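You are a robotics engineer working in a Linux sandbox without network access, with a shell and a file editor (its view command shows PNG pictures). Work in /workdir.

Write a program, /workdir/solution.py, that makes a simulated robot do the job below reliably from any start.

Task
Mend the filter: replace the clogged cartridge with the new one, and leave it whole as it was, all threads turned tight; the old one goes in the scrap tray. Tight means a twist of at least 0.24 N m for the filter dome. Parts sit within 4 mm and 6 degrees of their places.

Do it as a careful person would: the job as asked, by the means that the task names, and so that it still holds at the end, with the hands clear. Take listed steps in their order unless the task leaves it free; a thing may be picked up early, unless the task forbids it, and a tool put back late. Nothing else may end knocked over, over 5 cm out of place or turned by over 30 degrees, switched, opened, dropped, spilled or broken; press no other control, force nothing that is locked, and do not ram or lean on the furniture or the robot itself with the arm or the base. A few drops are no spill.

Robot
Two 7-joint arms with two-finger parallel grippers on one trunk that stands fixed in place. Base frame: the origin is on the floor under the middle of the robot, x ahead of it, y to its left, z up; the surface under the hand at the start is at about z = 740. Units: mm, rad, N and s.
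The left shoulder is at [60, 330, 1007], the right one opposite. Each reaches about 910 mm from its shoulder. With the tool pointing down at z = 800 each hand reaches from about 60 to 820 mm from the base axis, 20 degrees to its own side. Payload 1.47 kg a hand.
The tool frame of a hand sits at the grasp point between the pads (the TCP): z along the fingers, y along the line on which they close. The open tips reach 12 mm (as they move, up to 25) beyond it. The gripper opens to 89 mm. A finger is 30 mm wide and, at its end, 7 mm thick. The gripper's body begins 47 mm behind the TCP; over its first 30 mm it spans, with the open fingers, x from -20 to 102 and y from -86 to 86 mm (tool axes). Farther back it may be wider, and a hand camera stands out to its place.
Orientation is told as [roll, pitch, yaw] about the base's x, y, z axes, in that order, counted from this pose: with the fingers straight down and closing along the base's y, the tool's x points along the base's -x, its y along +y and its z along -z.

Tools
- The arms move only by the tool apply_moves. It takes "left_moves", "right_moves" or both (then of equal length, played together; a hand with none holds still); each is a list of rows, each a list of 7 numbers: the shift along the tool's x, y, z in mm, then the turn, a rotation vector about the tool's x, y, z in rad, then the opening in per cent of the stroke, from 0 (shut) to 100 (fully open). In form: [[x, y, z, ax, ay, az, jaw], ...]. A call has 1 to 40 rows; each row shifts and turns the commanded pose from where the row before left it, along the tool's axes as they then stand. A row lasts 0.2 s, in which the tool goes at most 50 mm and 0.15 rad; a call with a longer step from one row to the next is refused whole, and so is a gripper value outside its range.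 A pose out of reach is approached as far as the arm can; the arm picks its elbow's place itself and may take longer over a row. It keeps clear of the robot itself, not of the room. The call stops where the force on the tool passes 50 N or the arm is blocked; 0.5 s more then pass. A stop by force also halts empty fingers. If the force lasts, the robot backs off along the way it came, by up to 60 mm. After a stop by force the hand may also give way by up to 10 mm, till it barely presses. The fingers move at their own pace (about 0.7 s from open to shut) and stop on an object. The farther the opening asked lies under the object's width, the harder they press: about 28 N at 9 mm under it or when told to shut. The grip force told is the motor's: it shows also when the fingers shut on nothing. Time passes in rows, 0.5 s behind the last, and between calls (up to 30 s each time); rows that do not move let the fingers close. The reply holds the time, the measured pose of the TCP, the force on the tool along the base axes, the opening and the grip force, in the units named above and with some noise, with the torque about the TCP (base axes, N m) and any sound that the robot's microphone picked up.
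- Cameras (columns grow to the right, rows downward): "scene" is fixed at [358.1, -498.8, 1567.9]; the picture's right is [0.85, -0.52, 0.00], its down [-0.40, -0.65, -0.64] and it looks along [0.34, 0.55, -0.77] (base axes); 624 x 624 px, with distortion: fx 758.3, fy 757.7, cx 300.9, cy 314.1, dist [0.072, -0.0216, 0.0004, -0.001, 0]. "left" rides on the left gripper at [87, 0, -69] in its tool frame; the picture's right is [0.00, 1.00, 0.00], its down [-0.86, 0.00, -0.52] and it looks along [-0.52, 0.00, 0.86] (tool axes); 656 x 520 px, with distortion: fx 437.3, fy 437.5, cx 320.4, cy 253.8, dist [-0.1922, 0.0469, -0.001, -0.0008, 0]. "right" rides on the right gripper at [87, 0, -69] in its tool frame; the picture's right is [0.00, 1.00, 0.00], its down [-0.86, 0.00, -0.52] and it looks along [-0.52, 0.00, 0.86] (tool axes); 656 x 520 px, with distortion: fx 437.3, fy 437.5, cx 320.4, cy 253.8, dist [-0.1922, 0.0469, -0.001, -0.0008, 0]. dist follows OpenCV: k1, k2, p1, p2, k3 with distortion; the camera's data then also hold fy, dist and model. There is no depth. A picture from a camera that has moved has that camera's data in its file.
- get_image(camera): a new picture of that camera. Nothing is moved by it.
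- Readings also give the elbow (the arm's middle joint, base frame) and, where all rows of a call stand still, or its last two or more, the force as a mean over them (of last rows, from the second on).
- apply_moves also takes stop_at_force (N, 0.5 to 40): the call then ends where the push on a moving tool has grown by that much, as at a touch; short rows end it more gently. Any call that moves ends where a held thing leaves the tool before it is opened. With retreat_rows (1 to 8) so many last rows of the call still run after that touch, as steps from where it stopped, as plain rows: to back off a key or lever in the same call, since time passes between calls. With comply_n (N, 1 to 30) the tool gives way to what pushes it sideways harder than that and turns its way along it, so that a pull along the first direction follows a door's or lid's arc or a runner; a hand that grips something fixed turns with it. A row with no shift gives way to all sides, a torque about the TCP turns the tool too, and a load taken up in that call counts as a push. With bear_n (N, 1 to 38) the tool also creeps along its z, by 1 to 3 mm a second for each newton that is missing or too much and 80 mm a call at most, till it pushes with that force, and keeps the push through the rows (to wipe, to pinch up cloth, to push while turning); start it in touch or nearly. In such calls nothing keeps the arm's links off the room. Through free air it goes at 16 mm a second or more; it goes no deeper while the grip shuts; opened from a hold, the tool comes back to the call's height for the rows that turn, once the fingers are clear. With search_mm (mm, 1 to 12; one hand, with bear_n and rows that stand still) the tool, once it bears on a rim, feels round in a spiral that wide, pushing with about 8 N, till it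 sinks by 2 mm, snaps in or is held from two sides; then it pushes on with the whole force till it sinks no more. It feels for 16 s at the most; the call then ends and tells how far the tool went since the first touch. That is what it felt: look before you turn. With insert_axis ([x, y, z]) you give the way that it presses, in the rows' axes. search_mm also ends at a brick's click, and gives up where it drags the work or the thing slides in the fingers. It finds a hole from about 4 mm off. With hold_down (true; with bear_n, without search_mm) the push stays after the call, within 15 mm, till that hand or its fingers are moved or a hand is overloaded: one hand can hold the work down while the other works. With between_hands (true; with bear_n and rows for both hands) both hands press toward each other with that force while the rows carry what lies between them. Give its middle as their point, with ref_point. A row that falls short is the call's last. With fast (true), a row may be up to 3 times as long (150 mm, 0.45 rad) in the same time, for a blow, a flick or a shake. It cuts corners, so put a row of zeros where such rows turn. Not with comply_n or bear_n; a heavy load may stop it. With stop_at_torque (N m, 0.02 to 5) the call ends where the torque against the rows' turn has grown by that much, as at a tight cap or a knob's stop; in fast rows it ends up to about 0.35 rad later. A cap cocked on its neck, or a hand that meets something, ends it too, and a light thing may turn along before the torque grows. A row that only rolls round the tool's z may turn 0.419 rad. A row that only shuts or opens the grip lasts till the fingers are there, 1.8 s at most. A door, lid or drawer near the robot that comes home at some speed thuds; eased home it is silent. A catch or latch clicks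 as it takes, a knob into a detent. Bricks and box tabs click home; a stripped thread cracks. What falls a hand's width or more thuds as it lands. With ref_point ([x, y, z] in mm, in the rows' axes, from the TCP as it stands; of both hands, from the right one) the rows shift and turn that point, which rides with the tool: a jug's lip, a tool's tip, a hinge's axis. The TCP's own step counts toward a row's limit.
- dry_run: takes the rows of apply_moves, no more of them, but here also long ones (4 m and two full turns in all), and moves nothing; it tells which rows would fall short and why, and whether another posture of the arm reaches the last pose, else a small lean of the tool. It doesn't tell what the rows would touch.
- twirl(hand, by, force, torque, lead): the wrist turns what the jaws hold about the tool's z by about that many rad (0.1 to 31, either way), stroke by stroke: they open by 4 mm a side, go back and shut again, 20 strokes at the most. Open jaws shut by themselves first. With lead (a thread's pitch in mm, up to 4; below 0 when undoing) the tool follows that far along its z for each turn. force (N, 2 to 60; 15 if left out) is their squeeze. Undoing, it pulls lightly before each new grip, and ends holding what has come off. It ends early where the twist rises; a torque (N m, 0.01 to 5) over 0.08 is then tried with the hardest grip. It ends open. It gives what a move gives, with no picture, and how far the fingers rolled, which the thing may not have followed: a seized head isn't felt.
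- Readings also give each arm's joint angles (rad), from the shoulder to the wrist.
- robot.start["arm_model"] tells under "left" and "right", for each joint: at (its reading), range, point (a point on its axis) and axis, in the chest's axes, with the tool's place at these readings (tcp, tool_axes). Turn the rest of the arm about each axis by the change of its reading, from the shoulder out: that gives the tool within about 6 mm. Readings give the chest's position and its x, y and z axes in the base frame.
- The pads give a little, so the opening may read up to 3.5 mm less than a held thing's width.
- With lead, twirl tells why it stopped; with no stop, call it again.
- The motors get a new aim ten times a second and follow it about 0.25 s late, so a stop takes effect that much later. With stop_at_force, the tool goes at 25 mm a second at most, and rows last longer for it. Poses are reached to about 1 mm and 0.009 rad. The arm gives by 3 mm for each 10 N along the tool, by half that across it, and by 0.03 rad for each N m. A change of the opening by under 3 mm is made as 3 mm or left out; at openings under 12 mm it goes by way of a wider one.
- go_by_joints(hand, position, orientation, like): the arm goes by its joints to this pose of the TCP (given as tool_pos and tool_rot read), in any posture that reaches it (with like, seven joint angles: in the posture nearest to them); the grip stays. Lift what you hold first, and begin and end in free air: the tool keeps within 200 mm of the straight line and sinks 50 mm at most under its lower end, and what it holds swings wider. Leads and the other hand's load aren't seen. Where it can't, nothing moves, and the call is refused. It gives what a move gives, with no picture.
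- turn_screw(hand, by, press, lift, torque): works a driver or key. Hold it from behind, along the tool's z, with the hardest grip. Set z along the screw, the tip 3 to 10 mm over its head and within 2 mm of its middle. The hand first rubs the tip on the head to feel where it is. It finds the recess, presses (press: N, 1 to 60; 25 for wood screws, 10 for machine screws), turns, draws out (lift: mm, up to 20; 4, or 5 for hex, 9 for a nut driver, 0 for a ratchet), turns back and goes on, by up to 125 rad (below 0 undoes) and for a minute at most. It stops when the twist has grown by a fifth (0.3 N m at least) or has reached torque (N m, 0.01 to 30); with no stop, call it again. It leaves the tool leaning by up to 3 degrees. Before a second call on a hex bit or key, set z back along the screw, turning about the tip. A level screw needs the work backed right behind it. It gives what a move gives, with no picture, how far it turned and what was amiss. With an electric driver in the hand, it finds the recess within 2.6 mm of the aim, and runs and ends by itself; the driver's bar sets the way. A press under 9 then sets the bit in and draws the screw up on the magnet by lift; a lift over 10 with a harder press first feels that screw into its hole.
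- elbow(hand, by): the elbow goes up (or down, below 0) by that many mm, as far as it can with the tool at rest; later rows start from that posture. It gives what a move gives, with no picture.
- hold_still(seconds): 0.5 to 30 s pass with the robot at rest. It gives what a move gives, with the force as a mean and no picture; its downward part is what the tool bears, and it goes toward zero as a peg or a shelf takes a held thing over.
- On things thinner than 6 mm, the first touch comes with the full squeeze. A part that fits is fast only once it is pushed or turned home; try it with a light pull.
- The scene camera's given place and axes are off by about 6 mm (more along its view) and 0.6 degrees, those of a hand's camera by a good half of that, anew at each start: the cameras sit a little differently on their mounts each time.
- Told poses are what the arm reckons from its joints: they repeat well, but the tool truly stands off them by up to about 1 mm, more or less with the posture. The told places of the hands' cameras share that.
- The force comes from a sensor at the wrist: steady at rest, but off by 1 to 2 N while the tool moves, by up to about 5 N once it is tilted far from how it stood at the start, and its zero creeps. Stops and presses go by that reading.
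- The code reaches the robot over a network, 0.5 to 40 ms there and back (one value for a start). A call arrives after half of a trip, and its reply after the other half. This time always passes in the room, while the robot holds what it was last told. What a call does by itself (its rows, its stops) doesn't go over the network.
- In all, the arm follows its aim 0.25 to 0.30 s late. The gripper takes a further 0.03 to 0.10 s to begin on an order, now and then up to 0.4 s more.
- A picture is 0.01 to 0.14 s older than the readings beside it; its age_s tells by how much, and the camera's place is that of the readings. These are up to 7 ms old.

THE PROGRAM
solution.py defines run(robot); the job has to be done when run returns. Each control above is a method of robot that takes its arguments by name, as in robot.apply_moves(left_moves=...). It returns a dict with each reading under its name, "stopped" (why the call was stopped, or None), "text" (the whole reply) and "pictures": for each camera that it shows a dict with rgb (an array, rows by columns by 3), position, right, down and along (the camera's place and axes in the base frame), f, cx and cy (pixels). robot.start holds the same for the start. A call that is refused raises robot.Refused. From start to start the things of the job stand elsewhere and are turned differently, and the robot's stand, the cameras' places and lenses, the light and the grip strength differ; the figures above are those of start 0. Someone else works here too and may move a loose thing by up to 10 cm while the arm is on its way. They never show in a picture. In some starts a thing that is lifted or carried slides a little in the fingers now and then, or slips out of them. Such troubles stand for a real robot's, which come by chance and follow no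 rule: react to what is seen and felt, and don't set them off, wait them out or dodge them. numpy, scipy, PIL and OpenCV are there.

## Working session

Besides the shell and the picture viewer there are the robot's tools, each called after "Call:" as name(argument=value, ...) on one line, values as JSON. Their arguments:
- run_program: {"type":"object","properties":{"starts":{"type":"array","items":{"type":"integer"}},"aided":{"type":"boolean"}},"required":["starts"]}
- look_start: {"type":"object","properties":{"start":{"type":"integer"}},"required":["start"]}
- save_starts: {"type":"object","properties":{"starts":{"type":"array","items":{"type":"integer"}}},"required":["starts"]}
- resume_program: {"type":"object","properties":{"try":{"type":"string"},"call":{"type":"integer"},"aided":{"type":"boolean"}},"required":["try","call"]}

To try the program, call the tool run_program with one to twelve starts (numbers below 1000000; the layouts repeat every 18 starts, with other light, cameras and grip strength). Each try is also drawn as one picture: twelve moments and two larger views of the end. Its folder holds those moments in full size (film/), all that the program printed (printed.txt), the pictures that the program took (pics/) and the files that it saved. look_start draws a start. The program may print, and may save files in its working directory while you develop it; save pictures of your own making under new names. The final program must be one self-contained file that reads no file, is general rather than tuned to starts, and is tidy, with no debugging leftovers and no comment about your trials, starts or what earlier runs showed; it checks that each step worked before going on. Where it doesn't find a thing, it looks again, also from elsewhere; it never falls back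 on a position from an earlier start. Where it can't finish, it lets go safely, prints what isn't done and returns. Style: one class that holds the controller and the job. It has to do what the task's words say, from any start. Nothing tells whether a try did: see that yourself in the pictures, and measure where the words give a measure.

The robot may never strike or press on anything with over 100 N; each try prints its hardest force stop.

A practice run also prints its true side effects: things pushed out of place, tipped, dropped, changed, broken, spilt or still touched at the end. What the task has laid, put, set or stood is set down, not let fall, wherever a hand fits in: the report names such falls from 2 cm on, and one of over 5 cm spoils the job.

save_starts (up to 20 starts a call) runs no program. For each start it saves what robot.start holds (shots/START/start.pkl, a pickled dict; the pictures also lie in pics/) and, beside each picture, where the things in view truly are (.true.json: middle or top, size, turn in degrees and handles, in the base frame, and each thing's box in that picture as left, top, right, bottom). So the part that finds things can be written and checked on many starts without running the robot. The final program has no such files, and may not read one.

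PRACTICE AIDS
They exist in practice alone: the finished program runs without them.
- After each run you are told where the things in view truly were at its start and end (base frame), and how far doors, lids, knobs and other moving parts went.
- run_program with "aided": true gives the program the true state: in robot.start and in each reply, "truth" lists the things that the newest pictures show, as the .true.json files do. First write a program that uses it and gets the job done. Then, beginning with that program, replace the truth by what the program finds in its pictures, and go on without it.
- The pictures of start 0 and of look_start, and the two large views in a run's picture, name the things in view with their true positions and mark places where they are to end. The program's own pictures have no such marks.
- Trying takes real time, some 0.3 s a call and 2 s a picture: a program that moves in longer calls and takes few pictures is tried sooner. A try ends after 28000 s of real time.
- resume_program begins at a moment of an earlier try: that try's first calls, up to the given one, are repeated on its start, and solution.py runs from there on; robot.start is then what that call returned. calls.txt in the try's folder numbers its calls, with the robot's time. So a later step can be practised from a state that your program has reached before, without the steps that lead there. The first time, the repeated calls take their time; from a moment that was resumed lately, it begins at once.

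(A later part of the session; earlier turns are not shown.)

View /workdir/v/a.png

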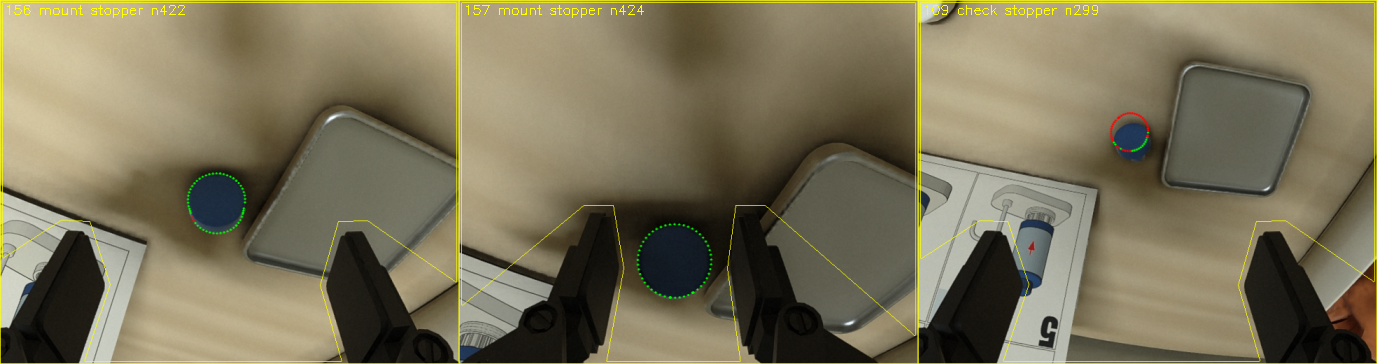

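```bash
cd /workdir && wc -l dev/*.py && cat dev/job.py | sed -n 1,480p
```

```text
    52 dev/base.py
     5 dev/build.py
    12 dev/col.py
    14 dev/data.py
   110 dev/devtail.py
    13 dev/e1.py
    20 dev/e2.py
    15 dev/e3.py
    32 dev/e4.py
    27 dev/e5.py
    16 dev/e6.py
     6 dev/ed.py
   941 dev/job.py
   887 dev/job_c4.py
    35 dev/kin.py
    12 dev/mont.py
    15 dev/moved.py
    22 dev/rect.py
    56 dev/samples.py
    82 dev/shape.py
    16 dev/show.py
    12 dev/slides.py
    37 dev/t1.py
    20 dev/t10.py
    23 dev/t2.py
     9 dev/t3.py
    20 dev/t4.py
     9 dev/t5.py
    17 dev/t6.py
    21 dev/t7.py
    11 dev/t8.py
    16 dev/t9.py
    20 dev/top.py
    12 dev/trail.py
    19 dev/u1.py
    19 dev/u2.py
    11 dev/u3.py
   165 dev/v0.py
   159 dev/v0drop.py
   392 dev/vis.py
   390 dev/vis_c4.py
    34 dev/w1.py
    21 dev/w2.py
     9 dev/w3.py
    11 dev/x1.py
    11 dev/x2.py
    25 dev/x3.py
  3881 total
DOWN = np.diag([-1.0, 1.0, -1.0])
SIDES = {"left": 1, "right": -1}
OPEN = 88.8
WRIST = np.array([0, 0, -276.0])
REACH = 722
CELL = 5
GRID = np.stack(np.meshgrid(np.arange(150, 1000, CELL), np.arange(-700, 701, CELL), indexing="ij"), -1)

# The height of each part's foot when it is in place, in the order of the work.
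SEATS = {"old cartridge": TABLE + 24, "new cartridge": TABLE + 24, "cage": TABLE + 26, "stopper": TABLE + 111,
         "dome": TABLE + 24}
THREAD_START, THREAD_PITCH, TWIST = TABLE + 34, 4.0, 0.34
HELIX = np.array([0, 0, THREAD_PITCH / (2 * np.pi), 0, 0, 1])
# The rims that a part's foot must pass on its way in: the thing that has the rim, and its height on that thing.
RIMS = {"new cartridge": [("base", 46.5)], "cage": [("new cartridge", 100.2), ("base", 37.4)],
        "stopper": [("cage", 98.2)], "dome": [("base", 37.4)]}
COVERS = {"old cartridge": ("cage", "dome"), "new cartridge": ("cage", "dome"), "cage": ("dome",), "stopper": ("dome",)}
# The TCP's heights on the part's axis and the part's width there: taken from its top, its side and its foot.
KNOB_HEIGHT, KNOB_WIDTH = 157.6, 37.6
CARTRIDGE_GRIPS = [([78], 41), ([82, 55], 41), ([], 41)]
GRIPS = {"dome": [([KNOB_HEIGHT], KNOB_WIDTH), ([108, 75, 35], 71), ([8], 71.6)],
         "cage": [([80], 50.5), ([85, 60, 25], 50.5), ([4], 50.5)],
         "stopper": [([42], 27), ([29], 27), ([-13], 12.6)],
         "old cartridge": CARTRIDGE_GRIPS, "new cartridge": CARTRIDGE_GRIPS}
# How far the tool may pitch over the table, with its camera down and up.
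PITCHES = (-0.46, 1.33)
NUDGES = [np.zeros(2)] + [radius * np.array([np.cos(angle), np.sin(angle)])
                          for radius in (1.2, 2.4) for angle in np.array([0, 3, 1, 4, 2, 5]) * np.pi / 3 + radius]


def swing_to(axis):
    """The rotation vector that takes the vertical to this axis."""
    return unit(np.cross(UP, axis)) * np.arccos(np.clip(axis[2], -1, 1))


def pose_of(aim):
    """An aim is the TCP's place, the tool's swing from the vertical (2 numbers) and its unwrapped yaw."""
    return frame(aim[:3], turn([aim[3], aim[4], 0]) @ turn(aim[5] * UP) @ DOWN)


def aim_of(pose, near_yaw):
    swing = swing_to(-pose[:3, 2])
    rest = turn(-swing) @ pose[:3, :3] @ DOWN @ turn(-near_yaw * UP)
    return np.r_[pose[:3, 3], swing[:2], near_yaw + np.arctan2(rest[1, 0], rest[0, 0])]


def shifted(aim, shift):
    return aim + np.r_[shift, 0, 0, 0]


def backed(aim, distance):
    return shifted(aim, -distance * pose_of(aim)[:3, 2])


def between(start, goal, step, angle=0.13):
    """Evenly spaced aims after start, up to the goal."""
    change = goal - start
    count = int(np.ceil(max(np.linalg.norm(change[:3]) / step, np.linalg.norm(change[3:]) / angle, 1)))
    return [start + change * (k + 1) / count for k in range(count)]


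def apart(one, other):
    """How far two aims differ, in mm; a radian counts as 125 mm."""
    return max(np.linalg.norm((one - other)[:3]), 125 * np.linalg.norm((one - other)[3:]))


def span(one, other):
    """The distance between points as seen from above."""
    return np.linalg.norm(one[..., :2] - other[..., :2], axis=-1)


def cells_of(points):
    return ((points[..., :2] - GRID[0, 0]) / CELL).round().astype(np.int32).clip(0, np.array(GRID.shape[:2]) - 1)


def depth_of(mask):
    """For each cell of the grid, how far it lies inside the mask."""
    return CELL * cv2.distanceTransform(np.pad(mask, 1).astype(np.uint8), cv2.DIST_L2, 5)[1:-1, 1:-1]


def relief(name, pose):
    """The height of a thing's top over each cell of the grid; zero beside it."""
    heights = np.zeros(GRID.shape[:2], np.float32)
    for piece in SHAPES[name] + [SPOUT] * (name == "base"):
        points = carry(pose, np.vstack([girth(piece, 24)[0] + z * UP for z in piece[:2]]))
        layer = np.zeros_like(heights)
        cv2.fillConvexPoly(layer, cv2.convexHull(cells_of(points)[:, ::-1].copy()), float(points[:, 2].max()))
        heights = np.maximum(heights, layer)
    return heights


def hand_outline(gap):
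    """Points on the fingers, the gripper's body, the camera and the wrist, in the tool's frame."""
    tip, half = tip_of(gap), gap / 2
    points = [(x, side * (half + y), z) for side in (-1, 1) for x in (-15, 0, 15)
              for y, z in ((1, tip), (7, tip), (16, -14))]
    points += [(x, y, -47) for x in (-20, 20) for y in np.linspace(-1, 1, 9) * max(half + 42, 70)]
    points += [(x, y, z) for x in (45, 75, 102) for y in (-30, 0, 30) for z in (-47, -90)]
    points += [(*50 * out[:2], z) for out in girth((0,) * 5, 10)[1] for z in (-120, -170, -220, -280)]
    return np.array(points, float)


def part_outline(name):
    return np.vstack([girth(piece, 12)[0] * share + z * UP for piece in SHAPES[name] for share in (0.4, 1)
                      for z in np.linspace(piece[0], piece[1], 2 + int(piece[1] - piece[0]) // 25)])


def fits_in_hand(name, height, angle):
    """Whether the part stays clear of the gripper's body when taken at this height and angle."""
    return lowest(name, frame([0, 0, 0], turn([0, np.pi - abs(angle), 0])) @ frame(-height * UP)) > -44


def pitch_in(grip):
    """The angle of a held part in the hand: zero when held from its top, positive with its top to the camera."""
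    return (np.arctan2(grip[0, 2], -grip[2, 2]) + 2.4) % (2 * np.pi) - 2.4


def can_stand(grip):
    return PITCHES[0] - 0.08 < pitch_in(grip) < PITCHES[1] + 0.08


class FilterMender:
    """Swaps the filter's cartridge. Each step is chosen from where the things were last seen to be.

    A step that goes wrong raises RuntimeError; the hand is then emptied and all things are looked at anew."""

    def __init__(self, robot):
        self.robot = robot
        self.readings = dict(robot.start)
        self.hand = "left"
        self.shoulders = {hand: np.add(robot.start["chest position"], [60, 330 * side, 0])
                          for hand, side in SIDES.items()}
        self.aims = {hand: self.measured_aim(hand) for hand in SIDES}
        self.gaps = {hand: OPEN for hand in SIDES}
        self.mounts = {}
        self.woods = {}
        self.votes = np.zeros((2, *GRID.shape[:2]))
        self.low = np.zeros(GRID.shape[:2], bool)
        self.where, self.last_seen, self.doubted, self.first_views = {}, {}, [], []
        self.held = self.grip = self.width = self.view = None
        self.surveyed = self.tight = False
        self.failures = 0
        self.chance = np.random.default_rng(0)

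    # ---- The arms

    @property
    def aim(self):
        return self.aims[self.hand]

    def reading(self, name):
        return np.array(self.readings[f"{self.hand}_{name}"])

    def tool(self, hand=None):
        """The measured pose of a tool."""
        position, angles = (self.readings[f"{hand or self.hand}_tool_{name}"] for name in ("pos", "rot"))
        return frame(position, Rotation.from_euler("xyz", angles).as_matrix() @ DOWN)

    def bearing(self, point, hand=None):
        offset = point - self.shoulders[hand or self.hand]
        return np.arctan2(offset[1], offset[0])

    def yaw_at(self, point, twist=0.5):
        """The yaw at which the wrist's last joint stands this far from its end."""
        return self.bearing(point) + SIDES[self.hand] * twist

    def measured_aim(self, hand):
        tool, twist = self.tool(hand), self.readings[f"{hand}_joint angles"][6] + 3.05
        return aim_of(tool, self.bearing(carry(tool, WRIST), hand) + SIDES[hand] * twist)

    def command(self, control, **arguments):
        """Call a control that moves the hand; gives the reason why it stopped, if any."""
        reply = getattr(self.robot, control)(**arguments)
        self.readings.update(reply)
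        measured = self.measured_aim(self.hand)
        if np.abs(measured - self.aim)[3:].max() < 0.012:
            measured[3:] = self.aim[3:]
        self.aims[self.hand] = measured
        stop = reply["stopped"] or ""
        if self.held and ("left the tool" in stop or self.reading("finger_gap") < 0.7 * self.width):
            name = self.held
            self.note_drop()
            raise RuntimeError(f"the {name} slipped out of the fingers")
        return stop

    def rows(self, start, aims):
        rows, jaw = [], min(100.0, 100 * self.gaps[self.hand] / OPEN)
        for before, after in zip([start, *aims], aims):
            change = np.linalg.inv(pose_of(before)) @ pose_of(after)
            rows.append([*change[:3, 3].tolist(), *Rotation.from_matrix(change[:3, :3]).as_rotvec().tolist(), jaw])
        return rows

    def follow(self, start, aims, **limits):
        self.aims[self.hand] = aims[-1]
        return self.command("apply_moves", **{f"{self.hand}_moves": self.rows(start, aims)}, **limits)

    def move(self, *goals, step=30, angle=0.13, **limits):
        """Move straight through the goals, as far as the arm reaches; gives True if one of the limits ended it."""
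        path = [self.aim]
        for goal in (*goals, *goals[-1:] * (0 if limits else 2)):
            path += between(path[-1], goal, step, angle)
        for first in range(1, len(path), 40):
            batch = path[first:first + 40]
            stop = self.follow(path[first - 1] if first > 1 else self.aim, batch, **limits)
            if stop and limits and "passed its limit" not in stop and "blocked" not in stop:
                return True
            if stop:
                self.failures += 3
                retreat = path[max(0, np.argmin([apart(self.aim, aim) for aim in path]) - 3)]
                self.follow(self.aim, between(self.aim, retreat, 15))
                raise RuntimeError(f"the {self.hand} arm was stopped: {stop}")
            if apart(self.aim, batch[-1]) > 25:
                break
        return False

    def set_gap(self, gap):
        self.gaps[self.hand] = min(gap, OPEN)
        self.move(self.aim)

    def feel_to(self, goal, force=3, step=3):
        """Move slowly till the goal or a touch; gives how far short of the goal the hand is."""
        self.move(goal, step=step, stop_at_force=force)
        return apart(self.aim, goal)

    def trim(self, local, point):
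        """Bring a point of the tool's frame exactly to a point of the room."""
        for _ in range(3):
            miss = point - carry(self.tool(), local)
            if np.linalg.norm(miss[:2]) < 0.45 and abs(miss[2]) < 1:
                break
            self.move(shifted(self.aim, 0.8 * miss))

    def stretch(self, aim):
        return np.linalg.norm(carry(pose_of(aim), WRIST) - self.shoulders[self.hand])

    def raise_elbow(self):
        """Bring the elbow back up if it has swung out to the side."""
        shoulder = self.shoulders[self.hand]
        axis, elbow = unit(carry(self.tool(), WRIST) - shoulder), self.reading("elbow") - shoulder
        across = elbow - (elbow @ axis) * axis
        if np.linalg.norm(across) - across @ unit(UP - axis[2] * axis) > 45:
            self.command("elbow", hand=self.hand, by=200.0)

    def leaned(self, aim):
        """The aim, leaning toward the shoulder about the held part's foot as far as the arm's reach demands."""
        pose = pose_of(aim)
        pivot = carry(pose, self.grip[:3, 3]) if self.held else aim[:3]
        axis = unit(np.cross(pivot - self.shoulders[self.hand], UP))
        for lean in np.arange(0, 0.6, 0.01):
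            result = aim_of(frame(pivot, turn(lean * axis)) @ frame(-pivot) @ pose, aim[5])
            if self.stretch(result) <= REACH:
                break
        return result

    # ---- Finding a clear way

    def free(self):
        """The cells that the pictures showed as bare table."""
        return self.votes[1] >= np.maximum(1, 0.4 * self.votes[0])

    def unknown(self):
        """How deep each cell lies under things that are not of the job, or behind them."""
        return depth_of(~self.free() & ~self.low & (GRID[..., 0] > 330))

    def terrain(self, without=None):
        """The height to keep above, for each cell.

        An unknown thing is taken to be as steep as the leaflet; a lost part, to stand where it was or on the filter."""
        unknown = self.unknown()
        heights = TABLE + np.minimum(8 * ~self.free() + 25 * (unknown > 0) + 2.8 * unknown, 270).astype(np.float32)
        moving = [name for one in (without, self.held) if one for name in (one, *self.riders(one))]
        for name, pose in self.where.items():
            if name not in moving:
                heights = np.maximum(heights, relief(name, pose))
        for name in set(self.lost()) - {"stopper"}:
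            for place in (self.last_seen[name], self.where["base"][:3, 3]):
                heights = np.maximum(heights, relief(name, frame(np.r_[place[:2], SEATS[name] + 15])))
        return cv2.dilate(heights, cv2.getStructuringElement(cv2.MORPH_ELLIPSE, (5, 5)))

    def outline(self, gap=None):
        if self.held:
            return np.vstack([hand_outline(self.width), carry(self.grip, part_outline(self.held))])
        return hand_outline(gap or OPEN)

    @staticmethod
    def headroom(aims, outline, terrain):
        """How far the outline stays above the terrain at each aim."""
        points = np.array([carry(pose_of(aim), outline) for aim in aims])
        cells = cells_of(points)
        return (points[..., 2] - terrain[cells[..., 0], cells[..., 1]]).min(1)

    def travel(self, goal, step=30, strict=True):
        """Go to the goal, or as near above it as is clear, on the lowest of several routes."""
        self.raise_elbow()
        margin = 16 if not self.held else 30 if self.held in ("dome", "stopper") else 48
        terrain, outline, start = self.terrain(), self.outline(), self.aim
        aside = unit(np.cross((goal - start)[:3], UP))
        routes = []
        for detour in (0, -80, 80, -160, 160) if self.held and span(start, goal) > 60 else (0,):
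            via = shifted((start + goal) / 2, detour * aside)
            path = np.array([start, *between(start, via, 25), *between(via, goal, 25)])
            needed = np.maximum(path[:, 2] - self.headroom(path, outline, terrain) + margin, min(start[2], goal[2]))
            needed[[0, -1]] = np.maximum(needed[[0, -1]], path[[0, -1], 2])
            path[:, 2] = cv2.dilate(np.minimum(np.maximum.accumulate(needed),
                                               np.maximum.accumulate(needed[::-1])[::-1]), np.ones(3)).ravel()
            awkward = max(self.stretch(aim) for aim in path) > REACH + 60 or via[0] < 330 * (detour != 0)
            cost = path[:, 2].mean() + 0.2 * abs(detour) + 200 * awkward
            routes.append((cost, [*path, np.r_[goal[:2], needed[-1], goal[3:]]]))
        route = [self.leaned(aim) for aim in min(routes, key=lambda route: route[0])[1]]
        self.move(*route, step=step)
        if strict and apart(self.aim, route[-1]) > 25:
            raise RuntimeError(f"the {self.hand} arm did not reach its goal")

    def choose(self, aims, costs):
        """The index of the cheapest aim that suits the arm."""
        costs = np.array(costs, float)
        for index, aim in enumerate(aims):
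            twist = SIDES[self.hand] * (aim[5] - self.bearing(carry(pose_of(aim), WRIST)))
            stretch = self.stretch(aim)
            costs[index] += (2 * abs(twist - 0.5) + 200 * max(0, 0.1 - twist, twist - 5.7)
                             + max(0, stretch - REACH) + 0.3 * max(0, 430 - stretch))
        order = np.argsort(costs + self.chance.uniform(0, 3 * self.failures, len(costs)))
        for index in order[:10]:
            over = self.leaned(shifted(aims[index], 40 * UP))
            rows = self.rows(self.aim, between(self.aim, over, 100, 0.4) + [self.leaned(aims[index])])
            if "fall short" not in self.robot.dry_run(**{f"{self.hand}_moves": rows})["text"]:
                return index
        return order[0]

    def yaws(self, point):
        return [self.yaw_at(point, twist) for twist in np.arange(0.5, 5.8, 0.3)]

    def reaches(self, hand, points, limit=690):
        """Whether points are in the hand's reach, not far over on the other hand's side, and not beyond the tray."""
        middle = self.where["base"][1, 3] if "base" in self.where else 0
        end = self.where["tray"][1, 3] - 110 if "tray" in self.where else -np.inf
        across = points[..., 1]
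        return (span(points, self.shoulders[hand]) < limit) & (SIDES[hand] * (across - middle) > -130) & (across > end)

    def hand_for(self, point, wanted="left"):
        nearest = min(SIDES, key=lambda hand: span(point, self.shoulders[hand]))
        return next((hand for hand in (wanted, *SIDES) if self.reaches(hand, point)), nearest)

    def use(self, hand, point):
        """Make this the working hand, after taking the other one out of its way to the point."""
        self.hand = "right" if hand == "left" else "left"
        side = SIDES[self.hand]
        if side * (self.aim[1] - point[1]) < 320 or self.aim[2] < 1000:
            rest = np.array([470, side * max(side * point[1] + 340, side * self.aim[1]), 1030])
            self.travel(np.r_[rest, 0, 0, self.yaw_at(rest, 0.8)])
        self.hand = hand

    # ---- Seeing

    def view_of(self, camera, picture):
        hand = () if camera == "scene" else (self.tool(camera), self.readings[f"{camera}_finger_gap"])
        if camera not in self.woods:
            view = make_view(picture, np.eye(4), 0, *hand)
            pixels = project(view, np.dstack([GRID, np.full(GRID.shape[:2], TABLE)])[36:110, 70:210])
            self.woods[camera] = np.median(sample(chroma(picture["rgb"]), pixels[sample(view["clear"], pixels) > 0.9]), 0)
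        return make_view(picture, self.mounts.get(camera, np.eye(4)), self.woods[camera], *hand)

    def look(self, camera=None):
        camera = camera or self.hand
        self.readings.update(self.robot.get_image(camera=camera))
        if self.held:
            self.update(self.held, self.tool() @ self.grip)
        self.view = self.view_of(camera, self.readings["pictures"][camera])
        return self.view

    def look_from(self, point, twist=0.5, swing=(0, 0)):
        self.travel(np.r_[point, swing, self.yaw_at(point, twist)], strict=False)
        return self.look()

    def chart(self, views):
        """Note which cells these views show, and which of them as bare table."""
        for view in views:
            pixels = project(view, np.dstack([GRID, np.full(GRID.shape[:2], TABLE)]))
            shown = sample(view["clear"], pixels) > 0.9
            self.votes += [shown, shown & (sample(view["looks"][WOOD], pixels) > 0.6)]

    def others(self, name):
        return [(other, pose) for other, pose in self.where.items() if other != name]

    def riders(self, name):
        """The things that go along when this one moves."""
        if name == "base":
            return [part for part in SEATS if part != self.held and self.on_axis(part)]
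        if name == "cage" and {"cage", "stopper"} <= set(self.where):
            in_hole = np.linalg.norm(self.where["stopper"][:3, 3] - carry(self.where["cage"], 88 * UP)) < 12
            return ["stopper"] * bool(in_hole)
        return []

    def update(self, name, pose):
        if name in self.where:
            for rider in self.riders(name):
                self.where[rider] = pose @ np.linalg.inv(self.where[name]) @ self.where[rider]
        self.where[name] = pose
        if name in FLAT:
            self.low |= depth_of(relief(name, pose) == 0) < 25

    def forget(self, name):
        for one in [name, *self.riders(name)] if name in self.where else ():
            self.last_seen[one] = middle_of(one, self.where.pop(one))

    def lost(self):
        return [name for name in reversed(SEATS) if self.surveyed and name not in self.where]

    def settled(self, name, pose):
        """The pose, set plumb and on its support if it is nearly so. A cartridge is the same either way up."""
        if name in TWINS and tilt_of(pose) > np.pi / 2:
            pose = pose @ frame(height_of(name) * UP, turn([np.pi, 0, 0]))
        if name in FLAT or tilt_of(pose) > 0.07:
            return pose
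        foot = middle_of(name, pose) - UP * height_of(name) / 2
        support = min((TABLE, TABLE + 4, SEATS[name]), key=lambda height: abs(height - foot[2]))
        return frame(np.r_[foot[:2], support if abs(support - foot[2]) < 2 else foot[2]])

    def sees(self, name):
        """Whether the newest view shows the thing where it is expected; if so its pose is refined."""
        pose = track([self.view], name, self.where[name], self.others(name))
        if pose is not None:
            self.update(name, pose)
        return pose is not None

    def confirm(self, name):
        if not self.sees(name):
            raise RuntimeError(f"the {name} is not where it was")

    def rests(self, name):
        """The ways in which a thing may have come to rest: its tilt, the height of its lowest point, and where."""
        anywhere = self.unknown() < 35
        if name in FLAT:
            return [(0, TABLE, anywhere)]
        base = self.where["base"]
        off_base = depth_of(relief("base", base) == 0)
        supports = (TABLE + 1, anywhere & (off_base > 0)), (TABLE + 23, off_base < 30)
        tilts = (0, 1.15, 1.57, np.pi) if name == "stopper" else (0, 0.6, 1.25, 1.57, 1.85, np.pi)
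        rests = [(tilt, *support) for tilt in (tilts[:4] if name in TWINS else tilts) for support in supports]
        if name != "stopper":
            return rests + [(tilt, TABLE + height, span(GRID, base[:3, 3]) < 40)
                            for tilt in (0, 0.3) for height in (24, 36, 48, 75, 100, 125)]
        for pose in (self.where[part] for part in ("cage", *TWINS) if part in self.where):
            ways = [(tilt, 0) for tilt in tilts] + [(0, 16), (0, 6), (0.4, 8)] if tilt_of(pose) < 0.2 else []
            rests += [(tilt, pose[2, 3] + 101 - depth, span(GRID, pose[:3, 3]) < 25) for tilt, depth in ways]
        return rests

    def candidates(self, views, name, rests, allowed):
        screens = [(other, pose) for other, pose in self.others(name) if name not in COVERS.get(other, ())]
        found = [item for tilt, support, region in rests
                 for item in guesses(views, name, tilt, support, GRID[allowed & region], screens, 6)]
        return [pose for _, pose in sorted(found, key=lambda item: -item[0])[:36]]

    def inspect(self, name):
        """Close views of the thing from several sides."""
        pose = self.where[name]
        point = np.r_[middle_of(name, pose)[:2], max(relief(name, pose).max() + 45, TABLE + 170)]
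        outward = unit(np.r_[(point - self.shoulders[self.hand])[:2], 0])
        views = []
        for back, lean, twist in ((60, 0.3, 0.5), (10, 0, 2.7), (10, 0, 1.6), (10, 0, 0.5)):
            swing = lean * np.cross(outward, UP)[:2]
            views.append(self.look_from(point - back * outward + 60 * lean * UP, twist, swing))
        return views

    def calibrate(self, views, name, poses):
        """Fit the camera's place on the hand together with the pose of a standing thing."""
        for guess in poses[:3]:
            mount = np.eye(4)
            pose, share = fit(views, name, guess, (20, 0.3, 0.002, 0.1 if name in FLAT else 1e-4), mount=mount,
                              reaches=(45, 40, 32, 25, 20, 16, 12, 9, 6, 4, 3, 3))
            if share > 0.5 and np.linalg.norm(mount[:3, 3]) < 25:
                self.mounts[self.hand] = mount
                return [pose]
        return []

    def lookouts(self, name):
        """Sets of wide views to search in: from over the thing's last place, then on a tour of the table."""
        middle = self.where["base"][1, 3] if "base" in self.where else 0
        tour = [np.array([x, middle + y, TABLE]) for y in (0, 250, -250) for x in (430, 650)]
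        hints = [self.last_seen[name]] if name in self.last_seen else []
```

```bash
cd /workdir && cat dev/job.py | sed -n 480,1000p
```

```text
        hints = [self.last_seen[name]] if name in self.last_seen else []
        if not self.surveyed:
            yield self.first_views
        for point in hints + tour:
            self.use(self.hand_for(point), point)
            x, y, _ = point - turn(self.yaw_at(point) * UP) @ [130, 0, 0]
            yield [self.look_from(np.array([max(x, 300), y, np.clip(self.aim[2], 1020, 1080)]))]

    def measure(self, name, rough, rests, hand):
        """Look closely at what may be the thing; if it is, note its pose and give the views."""
        point = middle_of(name, rough)
        known, low = dict(self.where), self.low.copy()
        try:
            self.update(name, rough)
            self.use(hand or self.hand_for(point), point)
            views = self.inspect(name)
        finally:
            self.where, self.low = known, low
        poses = self.candidates(views, name, rests, span(GRID, point) < 120)
        if self.hand not in self.mounts:
            poses = self.calibrate(views, name, poses)
        others = self.others(name)
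        pose, score = best_fit(views, name, poses, others)
        refined = track(views, name, self.settled(name, pose), others) if score > 0.15 else None
        if refined is not None:
            pose, score = refined, max(score, best_fit(views, name, [refined], others)[1])
        if score < (0.25 if name == "cage" else 0.33):
            return None
        self.update(name, self.settled(name, pose))
        return views

    def locate(self, name, rests=None, hand=None):
        """Search for a thing and measure it from close by; gives the close views, or None if it isn't found."""
        rests = rests or self.rests(name)
        allowed = np.any([self.reaches(one, GRID, 770) for one in SIDES if hand in (one, None)], 0)
        for wide in self.lookouts(name):
            for _ in range(2):
                hits = [best_fit([view], name, self.candidates([view], name, rests, allowed), self.others(name))
                        for view in wide]
                rough, score = max(hits, key=lambda item: item[1])
                if score < 0.15:
                    break
                views = self.measure(name, rough, rests, hand)
                if views:
                    return views
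                allowed &= span(GRID, carry(rough, MARKS[name][0] * UP)) > 45
        return None

    def presume(self, name):
        """Expect a lost stopper in the cage, and a part that fell from over the filter back on it."""
        axis = self.where["base"][:3, 3]
        if name == "stopper":
            if "cage" in self.where:
                self.where[name] = self.where["cage"] @ frame(85 * UP)
        elif span(self.last_seen[name], axis) < 50:
            self.where[name] = frame(np.r_[axis[:2], THREAD_START if name == "dome" else SEATS[name]])

    def check(self, name):
        """Make sure of a thing's place with a close look, and search for it if it isn't there."""
        if name not in self.where:
            self.presume(name)
        if self.covered(name):
            return
        if name in self.where:
            point = middle_of(name, self.where[name])
            self.use(self.hand_for(point), point)
            self.look_from(point + (150 if name in FLAT else 100) * UP)
            if self.sees(name):
                return
            self.last_seen[name] = point
            if name not in FLAT:
                self.forget(name)
        self.locate(name)

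    # ---- The state of the filter

    def on_axis(self, name):
        return ({name, "base"} <= set(self.where) and tilt_of(self.where[name]) < 0.35
                and span(self.where[name][:3, 3], self.where["base"][:3, 3]) < 12)

    def covered(self, name):
        return self.on_axis(name) and any(self.on_axis(cover) or cover in self.lost() for cover in COVERS.get(name, ()))

    def done(self, name):
        """Whether the part is where it belongs; the dome once it has entered its thread."""
        if name not in self.where:
            return False
        pose = self.where[name]
        if name == "old cartridge":
            inside = carry(np.linalg.inv(self.where["tray"]), middle_of(name, pose))
            return bool((np.abs(inside[:2]) < [60, 50]).all() and lowest(name, pose) < TABLE + 10)
        top = THREAD_START + 1.9 if name == "dome" else SEATS[name] + 2.5
        return self.on_axis(name) and tilt_of(pose) < 0.12 and pose[2, 3] < top

    def in_the_way(self, name):
        if name not in self.where or name in self.riders("cage"):
            return False
        return span(middle_of(name, self.where[name]), self.where["base"][:3, 3]) < 70

    # ---- Handling

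    def grasps(self, name):
        """Ways to take the part: aim, width, and a cost for the regrips that it leads to and for a shallow hold."""
        ends = [np.eye(4)] + [frame(height_of(name) * UP, turn([np.pi, 0, 0]))] * (name in TWINS)
        for pose in (self.where[name] @ end for end in ends):
            tilt, heading = tilt_of(pose), np.arctan2(pose[1, 2], pose[0, 2])
            if np.sin(tilt) < 0.08:
                sides = [(yaw, np.pi * (tilt > 1)) for yaw in self.yaws(pose[:3, 3])]
            else:
                sides = [(heading + k * np.pi, tilt if k % 2 else -tilt) for k in range(-3, 4)]
            for yaw, slant in sides:
                for pitch in (-slant, *np.linspace(PITCHES[0], 0.3, 7)):
                    angle = slant + pitch
                    way = 0 if angle == 0 else 1 if 0.85 < abs(angle) < 1.9 else 2 if 2.3 < angle < 2.9 else None
                    if way is None or not PITCHES[0] <= pitch < 0.8:
                        continue
                    heights, width = GRIPS[name][way]
                    rotation = turn(yaw * UP) @ turn([0, pitch, 0]) @ DOWN
                    regrips = (way > 0) + (not PITCHES[0] < angle < PITCHES[1])
                    for rank, height in enumerate(height for height in heights if fits_in_hand(name, height, angle)):
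                        aim = aim_of(frame(carry(pose, height * UP), rotation), yaw)
                        tips = carry(pose_of(aim), hand_outline(width))[:, 2].min()
                        back = max(0, lowest(name, pose) + 2 - tips) / np.cos(pitch)
                        cost = 60 * regrips + back + 8 * rank + 20 * max(0, min(angle, 1.4) - 1.15)
                        yield backed(aim, back), width, cost

    def reach_for(self, name, aim, width):
        """Bring the open fingers round the part, checking on the way that it is still there."""
        local = carry(np.linalg.inv(self.where[name]), aim[:3])
        things = ["base", name] if self.on_axis(name) else [name]
        self.travel(backed(aim, 45))
        self.look()
        for thing in things:
            self.confirm(thing)
        self.gaps[self.hand] = min(OPEN, width + 20)
        if self.feel_to(self.leaned(np.r_[carry(self.where[name], local), aim[3:]]), force=6, step=8) > 6:
            raise RuntimeError(f"the fingers met something on the way to the {name}")
        self.look()
        for thing in things:
            self.sees(thing)
        self.trim(np.zeros(3), carry(self.where[name], local))

    def grasp(self, name):
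        """Take hold of the part; gives its pose in the tool's frame and its width."""
        aims, widths, costs = zip(*self.grasps(name))
        terrain = self.terrain(without=name)
        clashes = [max(0, -self.headroom([aim, backed(aim, 20)], hand_outline(width + 20), terrain).min())
                   for aim, width in zip(aims, widths)]
        best = self.choose(aims, np.add(costs, 4 * np.array(clashes)))
        self.reach_for(name, aims[best], widths[best])
        self.set_gap(0)
        if abs(self.reading("finger_gap") - widths[best]) > 5:
            raise RuntimeError(f"the fingers missed the {name}")
        if name in TWINS and pitch_in(np.linalg.inv(self.tool()) @ self.where[name]) < -0.8:
            self.where[name] = self.where[name] @ frame(height_of(name) * UP, turn([np.pi, 0, 0]))
        grip = np.linalg.inv(self.tool()) @ self.where[name]
        axis = unit(grip[:3, 2] * [1, 0, 1])
        return frame(grip[:3, 3] * [1, 0, 1], np.transpose([np.cross([0, 1, 0], axis), [0, 1, 0], axis])), widths[best]

    def unscrew(self):
        """Take the gripped dome off its thread. If it only sits on the thread's start, it jams unless turned in first."""
        if self.where["dome"][2, 3] > THREAD_START - 3:
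            self.move(self.aim - 0.45 * HELIX, angle=0.05, stop_at_torque=0.2)
        for _ in range(4):
            stop = self.command("twirl", hand=self.hand, by=-25.0, force=20, torque=0.8, lead=-THREAD_PITCH)
            if "come off" in stop:
                return
        raise RuntimeError("the dome does not come off its thread")

    def check_grip(self):
        """Measure the held part's pose in the hand, in case it has slid or turned; gives True if it is seen."""
        self.look()
        name, tool = self.held, self.tool()
        if not self.sees(name):
            poses = [frame(-slid * UP) @ tool @ frame([0, 0, 0], turn([0, angle, 0])) @ self.grip
                     for slid in range(0, 43, 6) for angle in np.arange(-0.9, 0.91, 0.15)]
            rough, score = best_fit([self.view], name, poses, self.others(name))
            pose = track([self.view], name, rough, self.others(name)) if score else None
            if pose is None:
                return False
            self.update(name, pose)
        self.grip = np.linalg.inv(tool) @ self.where[name]
        return True

    def foot(self):
        """Where the held part's foot is."""
        return carry(self.tool(), self.grip[:3, 3])

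    def held_well(self):
        """Whether the part hangs straight and deep enough in the fingers to be put in its place."""
        if self.held == "stopper":
            return can_stand(self.grip)
        return abs(pitch_in(self.grip)) < 0.25 and self.grip[2, 3] < height_of(self.held) + 14

    def note_drop(self):
        """Forget the part that fell. If it was the cage, the fingers may have caught the stopper in it."""
        caught = "stopper" in self.riders(self.held) and abs(self.reading("finger_gap") - 27) < 4
        self.update(self.held, self.tool() @ self.grip)
        self.forget(self.held)
        self.held = None
        self.robot.hold_still(seconds=4)
        if caught:
            self.look()
            poses = [self.tool() @ frame(depth * UP, DOWN) for depth in (18, 27, 36, 45)]
            pose, score = best_fit([self.view], "stopper", poses, [])
            self.held, self.width = "stopper", 27
            self.grip = np.linalg.inv(self.tool()) @ (pose if score > 0.3 else poses[2])
            self.update("stopper", self.tool() @ self.grip)

    def fetch(self, name, hand="left"):
        """Pick the part up; gives True if this hand now holds it fit for use. If not, it is parked for a new grip."""
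        point = middle_of(name, self.where[name])
        self.use(self.hand_for(point, hand), point)
        threaded = name == "dome" and self.done(name)
        self.tight = False
        grip, width = self.grasp(name)
        if threaded:
            self.unscrew()
        self.held, self.grip, self.width = name, grip, width
        if self.feel_to(shifted(self.aim, 12 * UP), force=7, step=4) > 4:
            self.held = None
            raise RuntimeError(f"the {name} is stuck")
        self.travel(shifted(self.aim, 10 * UP), step=14)
        self.check_grip()
        if self.hand != hand or not self.held_well():
            self.failures += 0.5
            self.park(hand)
        return self.held is not None

    def placing(self, point, yaw):
        """The aim that stands the held part on the point, or lays it there if it is held the wrong way up."""
        swing = swing_to(DOWN @ self.grip[:3, 2])
        if not can_stand(self.grip):
            swing -= unit(swing) * np.pi / 2
        rotation = turn(yaw * UP) @ turn(-swing) @ DOWN
        part = frame([0, 0, 0], rotation) @ self.grip
        return aim_of(frame(point - np.r_[middle_of(self.held, part)[:2], lowest(self.held, part)], rotation), yaw)

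    def bring(self, points, costs):
        """Carry the held part to over the best of the points, and give that point."""
        options = [(point, yaw, cost) for point, cost in zip(points, costs) for yaw in self.yaws(point)]
        aims = [self.placing(point, yaw) for point, yaw, _ in options]
        clashes = -np.minimum(self.headroom(aims, hand_outline(self.width + 20), self.terrain()), 0)
        best = self.choose(aims, [cost + 4 * clash for (_, _, cost), clash in zip(options, clashes)])
        self.travel(aims[best])
        return options[best][0]

    def set_down(self, point):
        goal = self.leaned(self.placing(point, self.aim[5]))
        self.move(np.r_[goal[:2], self.aim[2], goal[3:]])
        for force in (3, 4):
            self.feel_to(shifted(goal, -8 * UP), force)
            if carry(self.tool(), self.outline())[:, 2].min() < point[2] + 6:
                return self.release()
        self.votes[0, span(GRID, point) < 30] += 100
        raise RuntimeError(f"something is in the way under the {self.held}")

    def back_off(self):
        self.set_gap(max(self.gaps[self.hand], self.reading("finger_gap") + 20))
        self.move(self.leaned(backed(self.aim, 45)), step=15)
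        self.set_gap(OPEN)

    def release(self):
        """Let go, back off and see that the part stays."""
        name = self.held
        self.update(name, self.settled(name, self.tool() @ self.grip))
        self.held = None
        self.back_off()
        self.look()
        self.doubted += [one for one in (name, *self.riders(name)) if not self.sees(one)]

    def park(self, next_hand="left"):
        """Set the held part on a free spot of the table that the next hand to take it can reach."""
        room = depth_of(self.terrain() <= TABLE)
        cramped = np.maximum(0, (100 if can_stand(self.grip) else 150) - room)
        cost = 0.1 * span(GRID, self.foot()) + 1.5 * cramped + 0.5 * np.maximum(0, 380 - GRID[..., 0])
        for hand in (self.hand, next_hand):
            cost += 500 * ~self.reaches(hand, GRID, 610)
        points, costs = [], []
        for _ in range(4):
            cell = np.unravel_index(np.argmin(cost), cost.shape)
            points.append(np.r_[GRID[cell], TABLE])
            costs.append(cost[cell])
            cost[span(GRID, points[-1]) < 80] = np.inf
        point = self.bring(points, costs)
        self.check_grip()
        self.set_down(point)

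    # ---- The steps of the job

    def survey(self):
        """Find the tray, the filter and the new cartridge; the first two also serve to calibrate the hands' cameras."""
        if not self.first_views:
            self.first_views = [self.view_of(*item) for item in self.robot.start["pictures"].items()]
            self.chart(self.first_views)
        for name, hand, support in (("tray", "right", TABLE), ("dome", "left", SEATS["dome"]), ("base", "left", TABLE),
                                    ("new cartridge", "left", TABLE + 4)):
            if name in self.where:
                continue
            views = self.locate(name, [(0, support, self.unknown() < 90)], hand)
            if views is None:
                raise RuntimeError(f"the {name} is not to be seen")
            self.chart(views)
            if name == "dome":
                axis = self.where[name][:3, 3]
                self.last_seen["base"] = axis
                poses = self.candidates(views, "base", [(0, TABLE, True)], span(GRID, axis) < 6)
                pose, score = best_fit(views, "base", poses, self.others("base"))
                if score > 0.27:
                    self.update("base", pose)
        self.low |= span(GRID, self.where["new cartridge"][:3, 3]) < 75
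        for name in ("old cartridge", "cage", "stopper"):
            self.where[name] = frame(np.r_[self.where["dome"][:2, 3], SEATS[name]])
        self.surveyed = True

    def clear_away(self, name):
        if self.fetch(name):
            self.park()

    def scrap(self, name):
        if self.fetch(name, "right"):
            self.bring([carry(self.where["tray"], 4 * UP)], [0])
            self.check_grip()
            self.confirm("tray")
            self.set_down(carry(self.where["tray"], 4 * UP))

    def mount(self, name):
        """Fetch the part and lower it over each of its rims, trying a little aside where it catches."""
        if not self.fetch(name):
            return
        rims = RIMS[name]
        self.bring([carry(self.where[rims[0][0]], rims[0][1] * UP)], [0])
        if not (self.check_grip() and self.held_well()):
            raise RuntimeError(f"the {name} has moved in the fingers")
        self.confirm("base")
        if name == "cage":
            self.sees("new cartridge")
        points = [carry(self.where[owner], height * UP) for owner, height in rims]
        for rim, bottom in zip(points, [point[2] + 5 for point in points[1:]] + [SEATS[name] - 4]):
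            for nudge in NUDGES:
                above = rim + np.r_[nudge, 6]
                if self.feel_to(self.leaned(self.placing(above, self.aim[5])), force=5, step=6) > 4:
                    raise RuntimeError(f"the {name} met something on its way in")
                self.trim(self.grip[:3, 3], above)
                self.feel_to(shifted(self.aim, (bottom - above[2]) * UP))
                if self.foot()[2] < rim[2] - 1.8:
                    break
            else:
                raise RuntimeError(f"the {name} does not go in")
        if name == "stopper":
            self.feel_to(shifted(self.aim, (SEATS[name] - 3 - self.foot()[2]) * UP), force=8)
        self.release()

    def twist(self):
        return self.reading("ft_torque")[2]

    def run_down(self):
        """Screw the dome down in long strokes; gives True once it meets its seat."""
        idle, yaw = self.reading("wrist_force")[2], self.aim[5]
        for _ in range(6):
            self.set_gap(0)
            seated = self.move(self.aim - 4 * HELIX, angle=0.1, stop_at_torque=0.12)
            blocked = self.reading("wrist_force")[2] - idle > 6
            self.set_gap(KNOB_WIDTH + 16)
            self.move(np.r_[self.aim[:5], yaw])
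            if seated or blocked:
                break
        return seated

    def nip_up(self):
        """Turn on in small steps till the twist is enough or grows no more; gives the highest twist."""
        idle, twists = self.twist(), [0, 0, 0]
        self.set_gap(0)
        while twists[-1] < TWIST and len(twists) < 20 and (twists[-1] < 0.1 or twists[-1] > twists[-3] + 0.01):
            self.move(self.aim - [0, 0, 0, 0, 0, 0.04])
            twists.append(self.twist() - idle)
        return max(twists)

    def tighten(self):
        knob = carry(self.where["dome"], KNOB_HEIGHT * UP)
        self.use("left", knob)
        self.reach_for("dome", np.r_[knob, 0, 0, self.yaw_at(knob, 4.6)], KNOB_WIDTH)
        twist = self.nip_up() if self.run_down() else 0
        self.update("dome", frame(self.tool()[:3, 3] - KNOB_HEIGHT * UP))
        self.back_off()
        self.look()
        self.sees("base")
        self.confirm("dome")
        self.tight = twist > 0.28 and self.where["dome"][2, 3] < SEATS["dome"] + 2
        if not self.tight:
            raise RuntimeError("the dome is not screwed tight")

    def next_step(self):
        """The step that the state of things calls for, with its arguments; None when the job is done."""
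        if not self.surveyed:
            return self.survey,
        if self.doubted:
            return self.check, self.doubted.pop(0)
        order = list(SEATS)
        due = next((name for name in order if not self.done(name)), None)
        if due is None:
            return None if self.tight else (self.tighten,)
        for name in self.lost():
            if name != "stopper" or name == due:
                self.failures += 4
                return self.check, name
        for name in reversed(order[order.index(due) + 1:]):
            if self.in_the_way(name):
                return self.clear_away, name
        return self.scrap if due == "old cartridge" else self.mount, due

    def recover(self):
        """Empty the hand, take it up, and have all things that may have moved looked at again."""
        for _ in range(3):
            try:
                if self.held:
                    self.move(self.leaned(shifted(self.aim, 10 * UP)))
                    self.park()
            except (RuntimeError, self.robot.Refused) as problem:
                print("Could not set the part aside:", problem)
        if self.held:
            self.feel_to(np.r_[self.aim[:2], TABLE, self.aim[3:]])
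            self.release()
        if self.gaps[self.hand] < OPEN:
            self.back_off()
        if self.surveyed:
            scrapping = ["old cartridge", "tray"] * (not self.done("old cartridge"))
            things = ["base", "dome", "cage", "new cartridge", *scrapping]
            self.doubted = sorted(things, key=lambda name: name in self.where) + ["stopper"]

    def withdraw(self):
        for self.hand in SIDES:
            if self.aim[2] < 1000 or self.hand == "left":
                rest = np.array([430, self.aim[1] + 60 * SIDES[self.hand], 1050])
                self.travel(np.r_[rest, 0, 0, self.yaw_at(rest, 0.8)])

    def work(self):
        troubled = False
        for _ in range(120):
            try:
                if troubled:
                    self.recover()
                    troubled = False
                step = self.next_step() if self.failures < 14 else None
                if step is None:
                    break
                step[0](*step[1:])
            except (RuntimeError, self.robot.Refused) as problem:
                print("Trouble:", problem)
                self.failures += 1
                troubled = self.failures < 17
        try:
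            self.withdraw()
        except (RuntimeError, self.robot.Refused) as problem:
            print("Could not withdraw:", problem)
        undone = [f"the {name} is not in its place" for name in SEATS if not self.done(name)]
        undone += ["the dome is not tight"] * (not self.tight)
        print("Not done: " + "; ".join(undone) if undone else "The filter is mended.")


def run(robot):
    FilterMender(robot).work()
```

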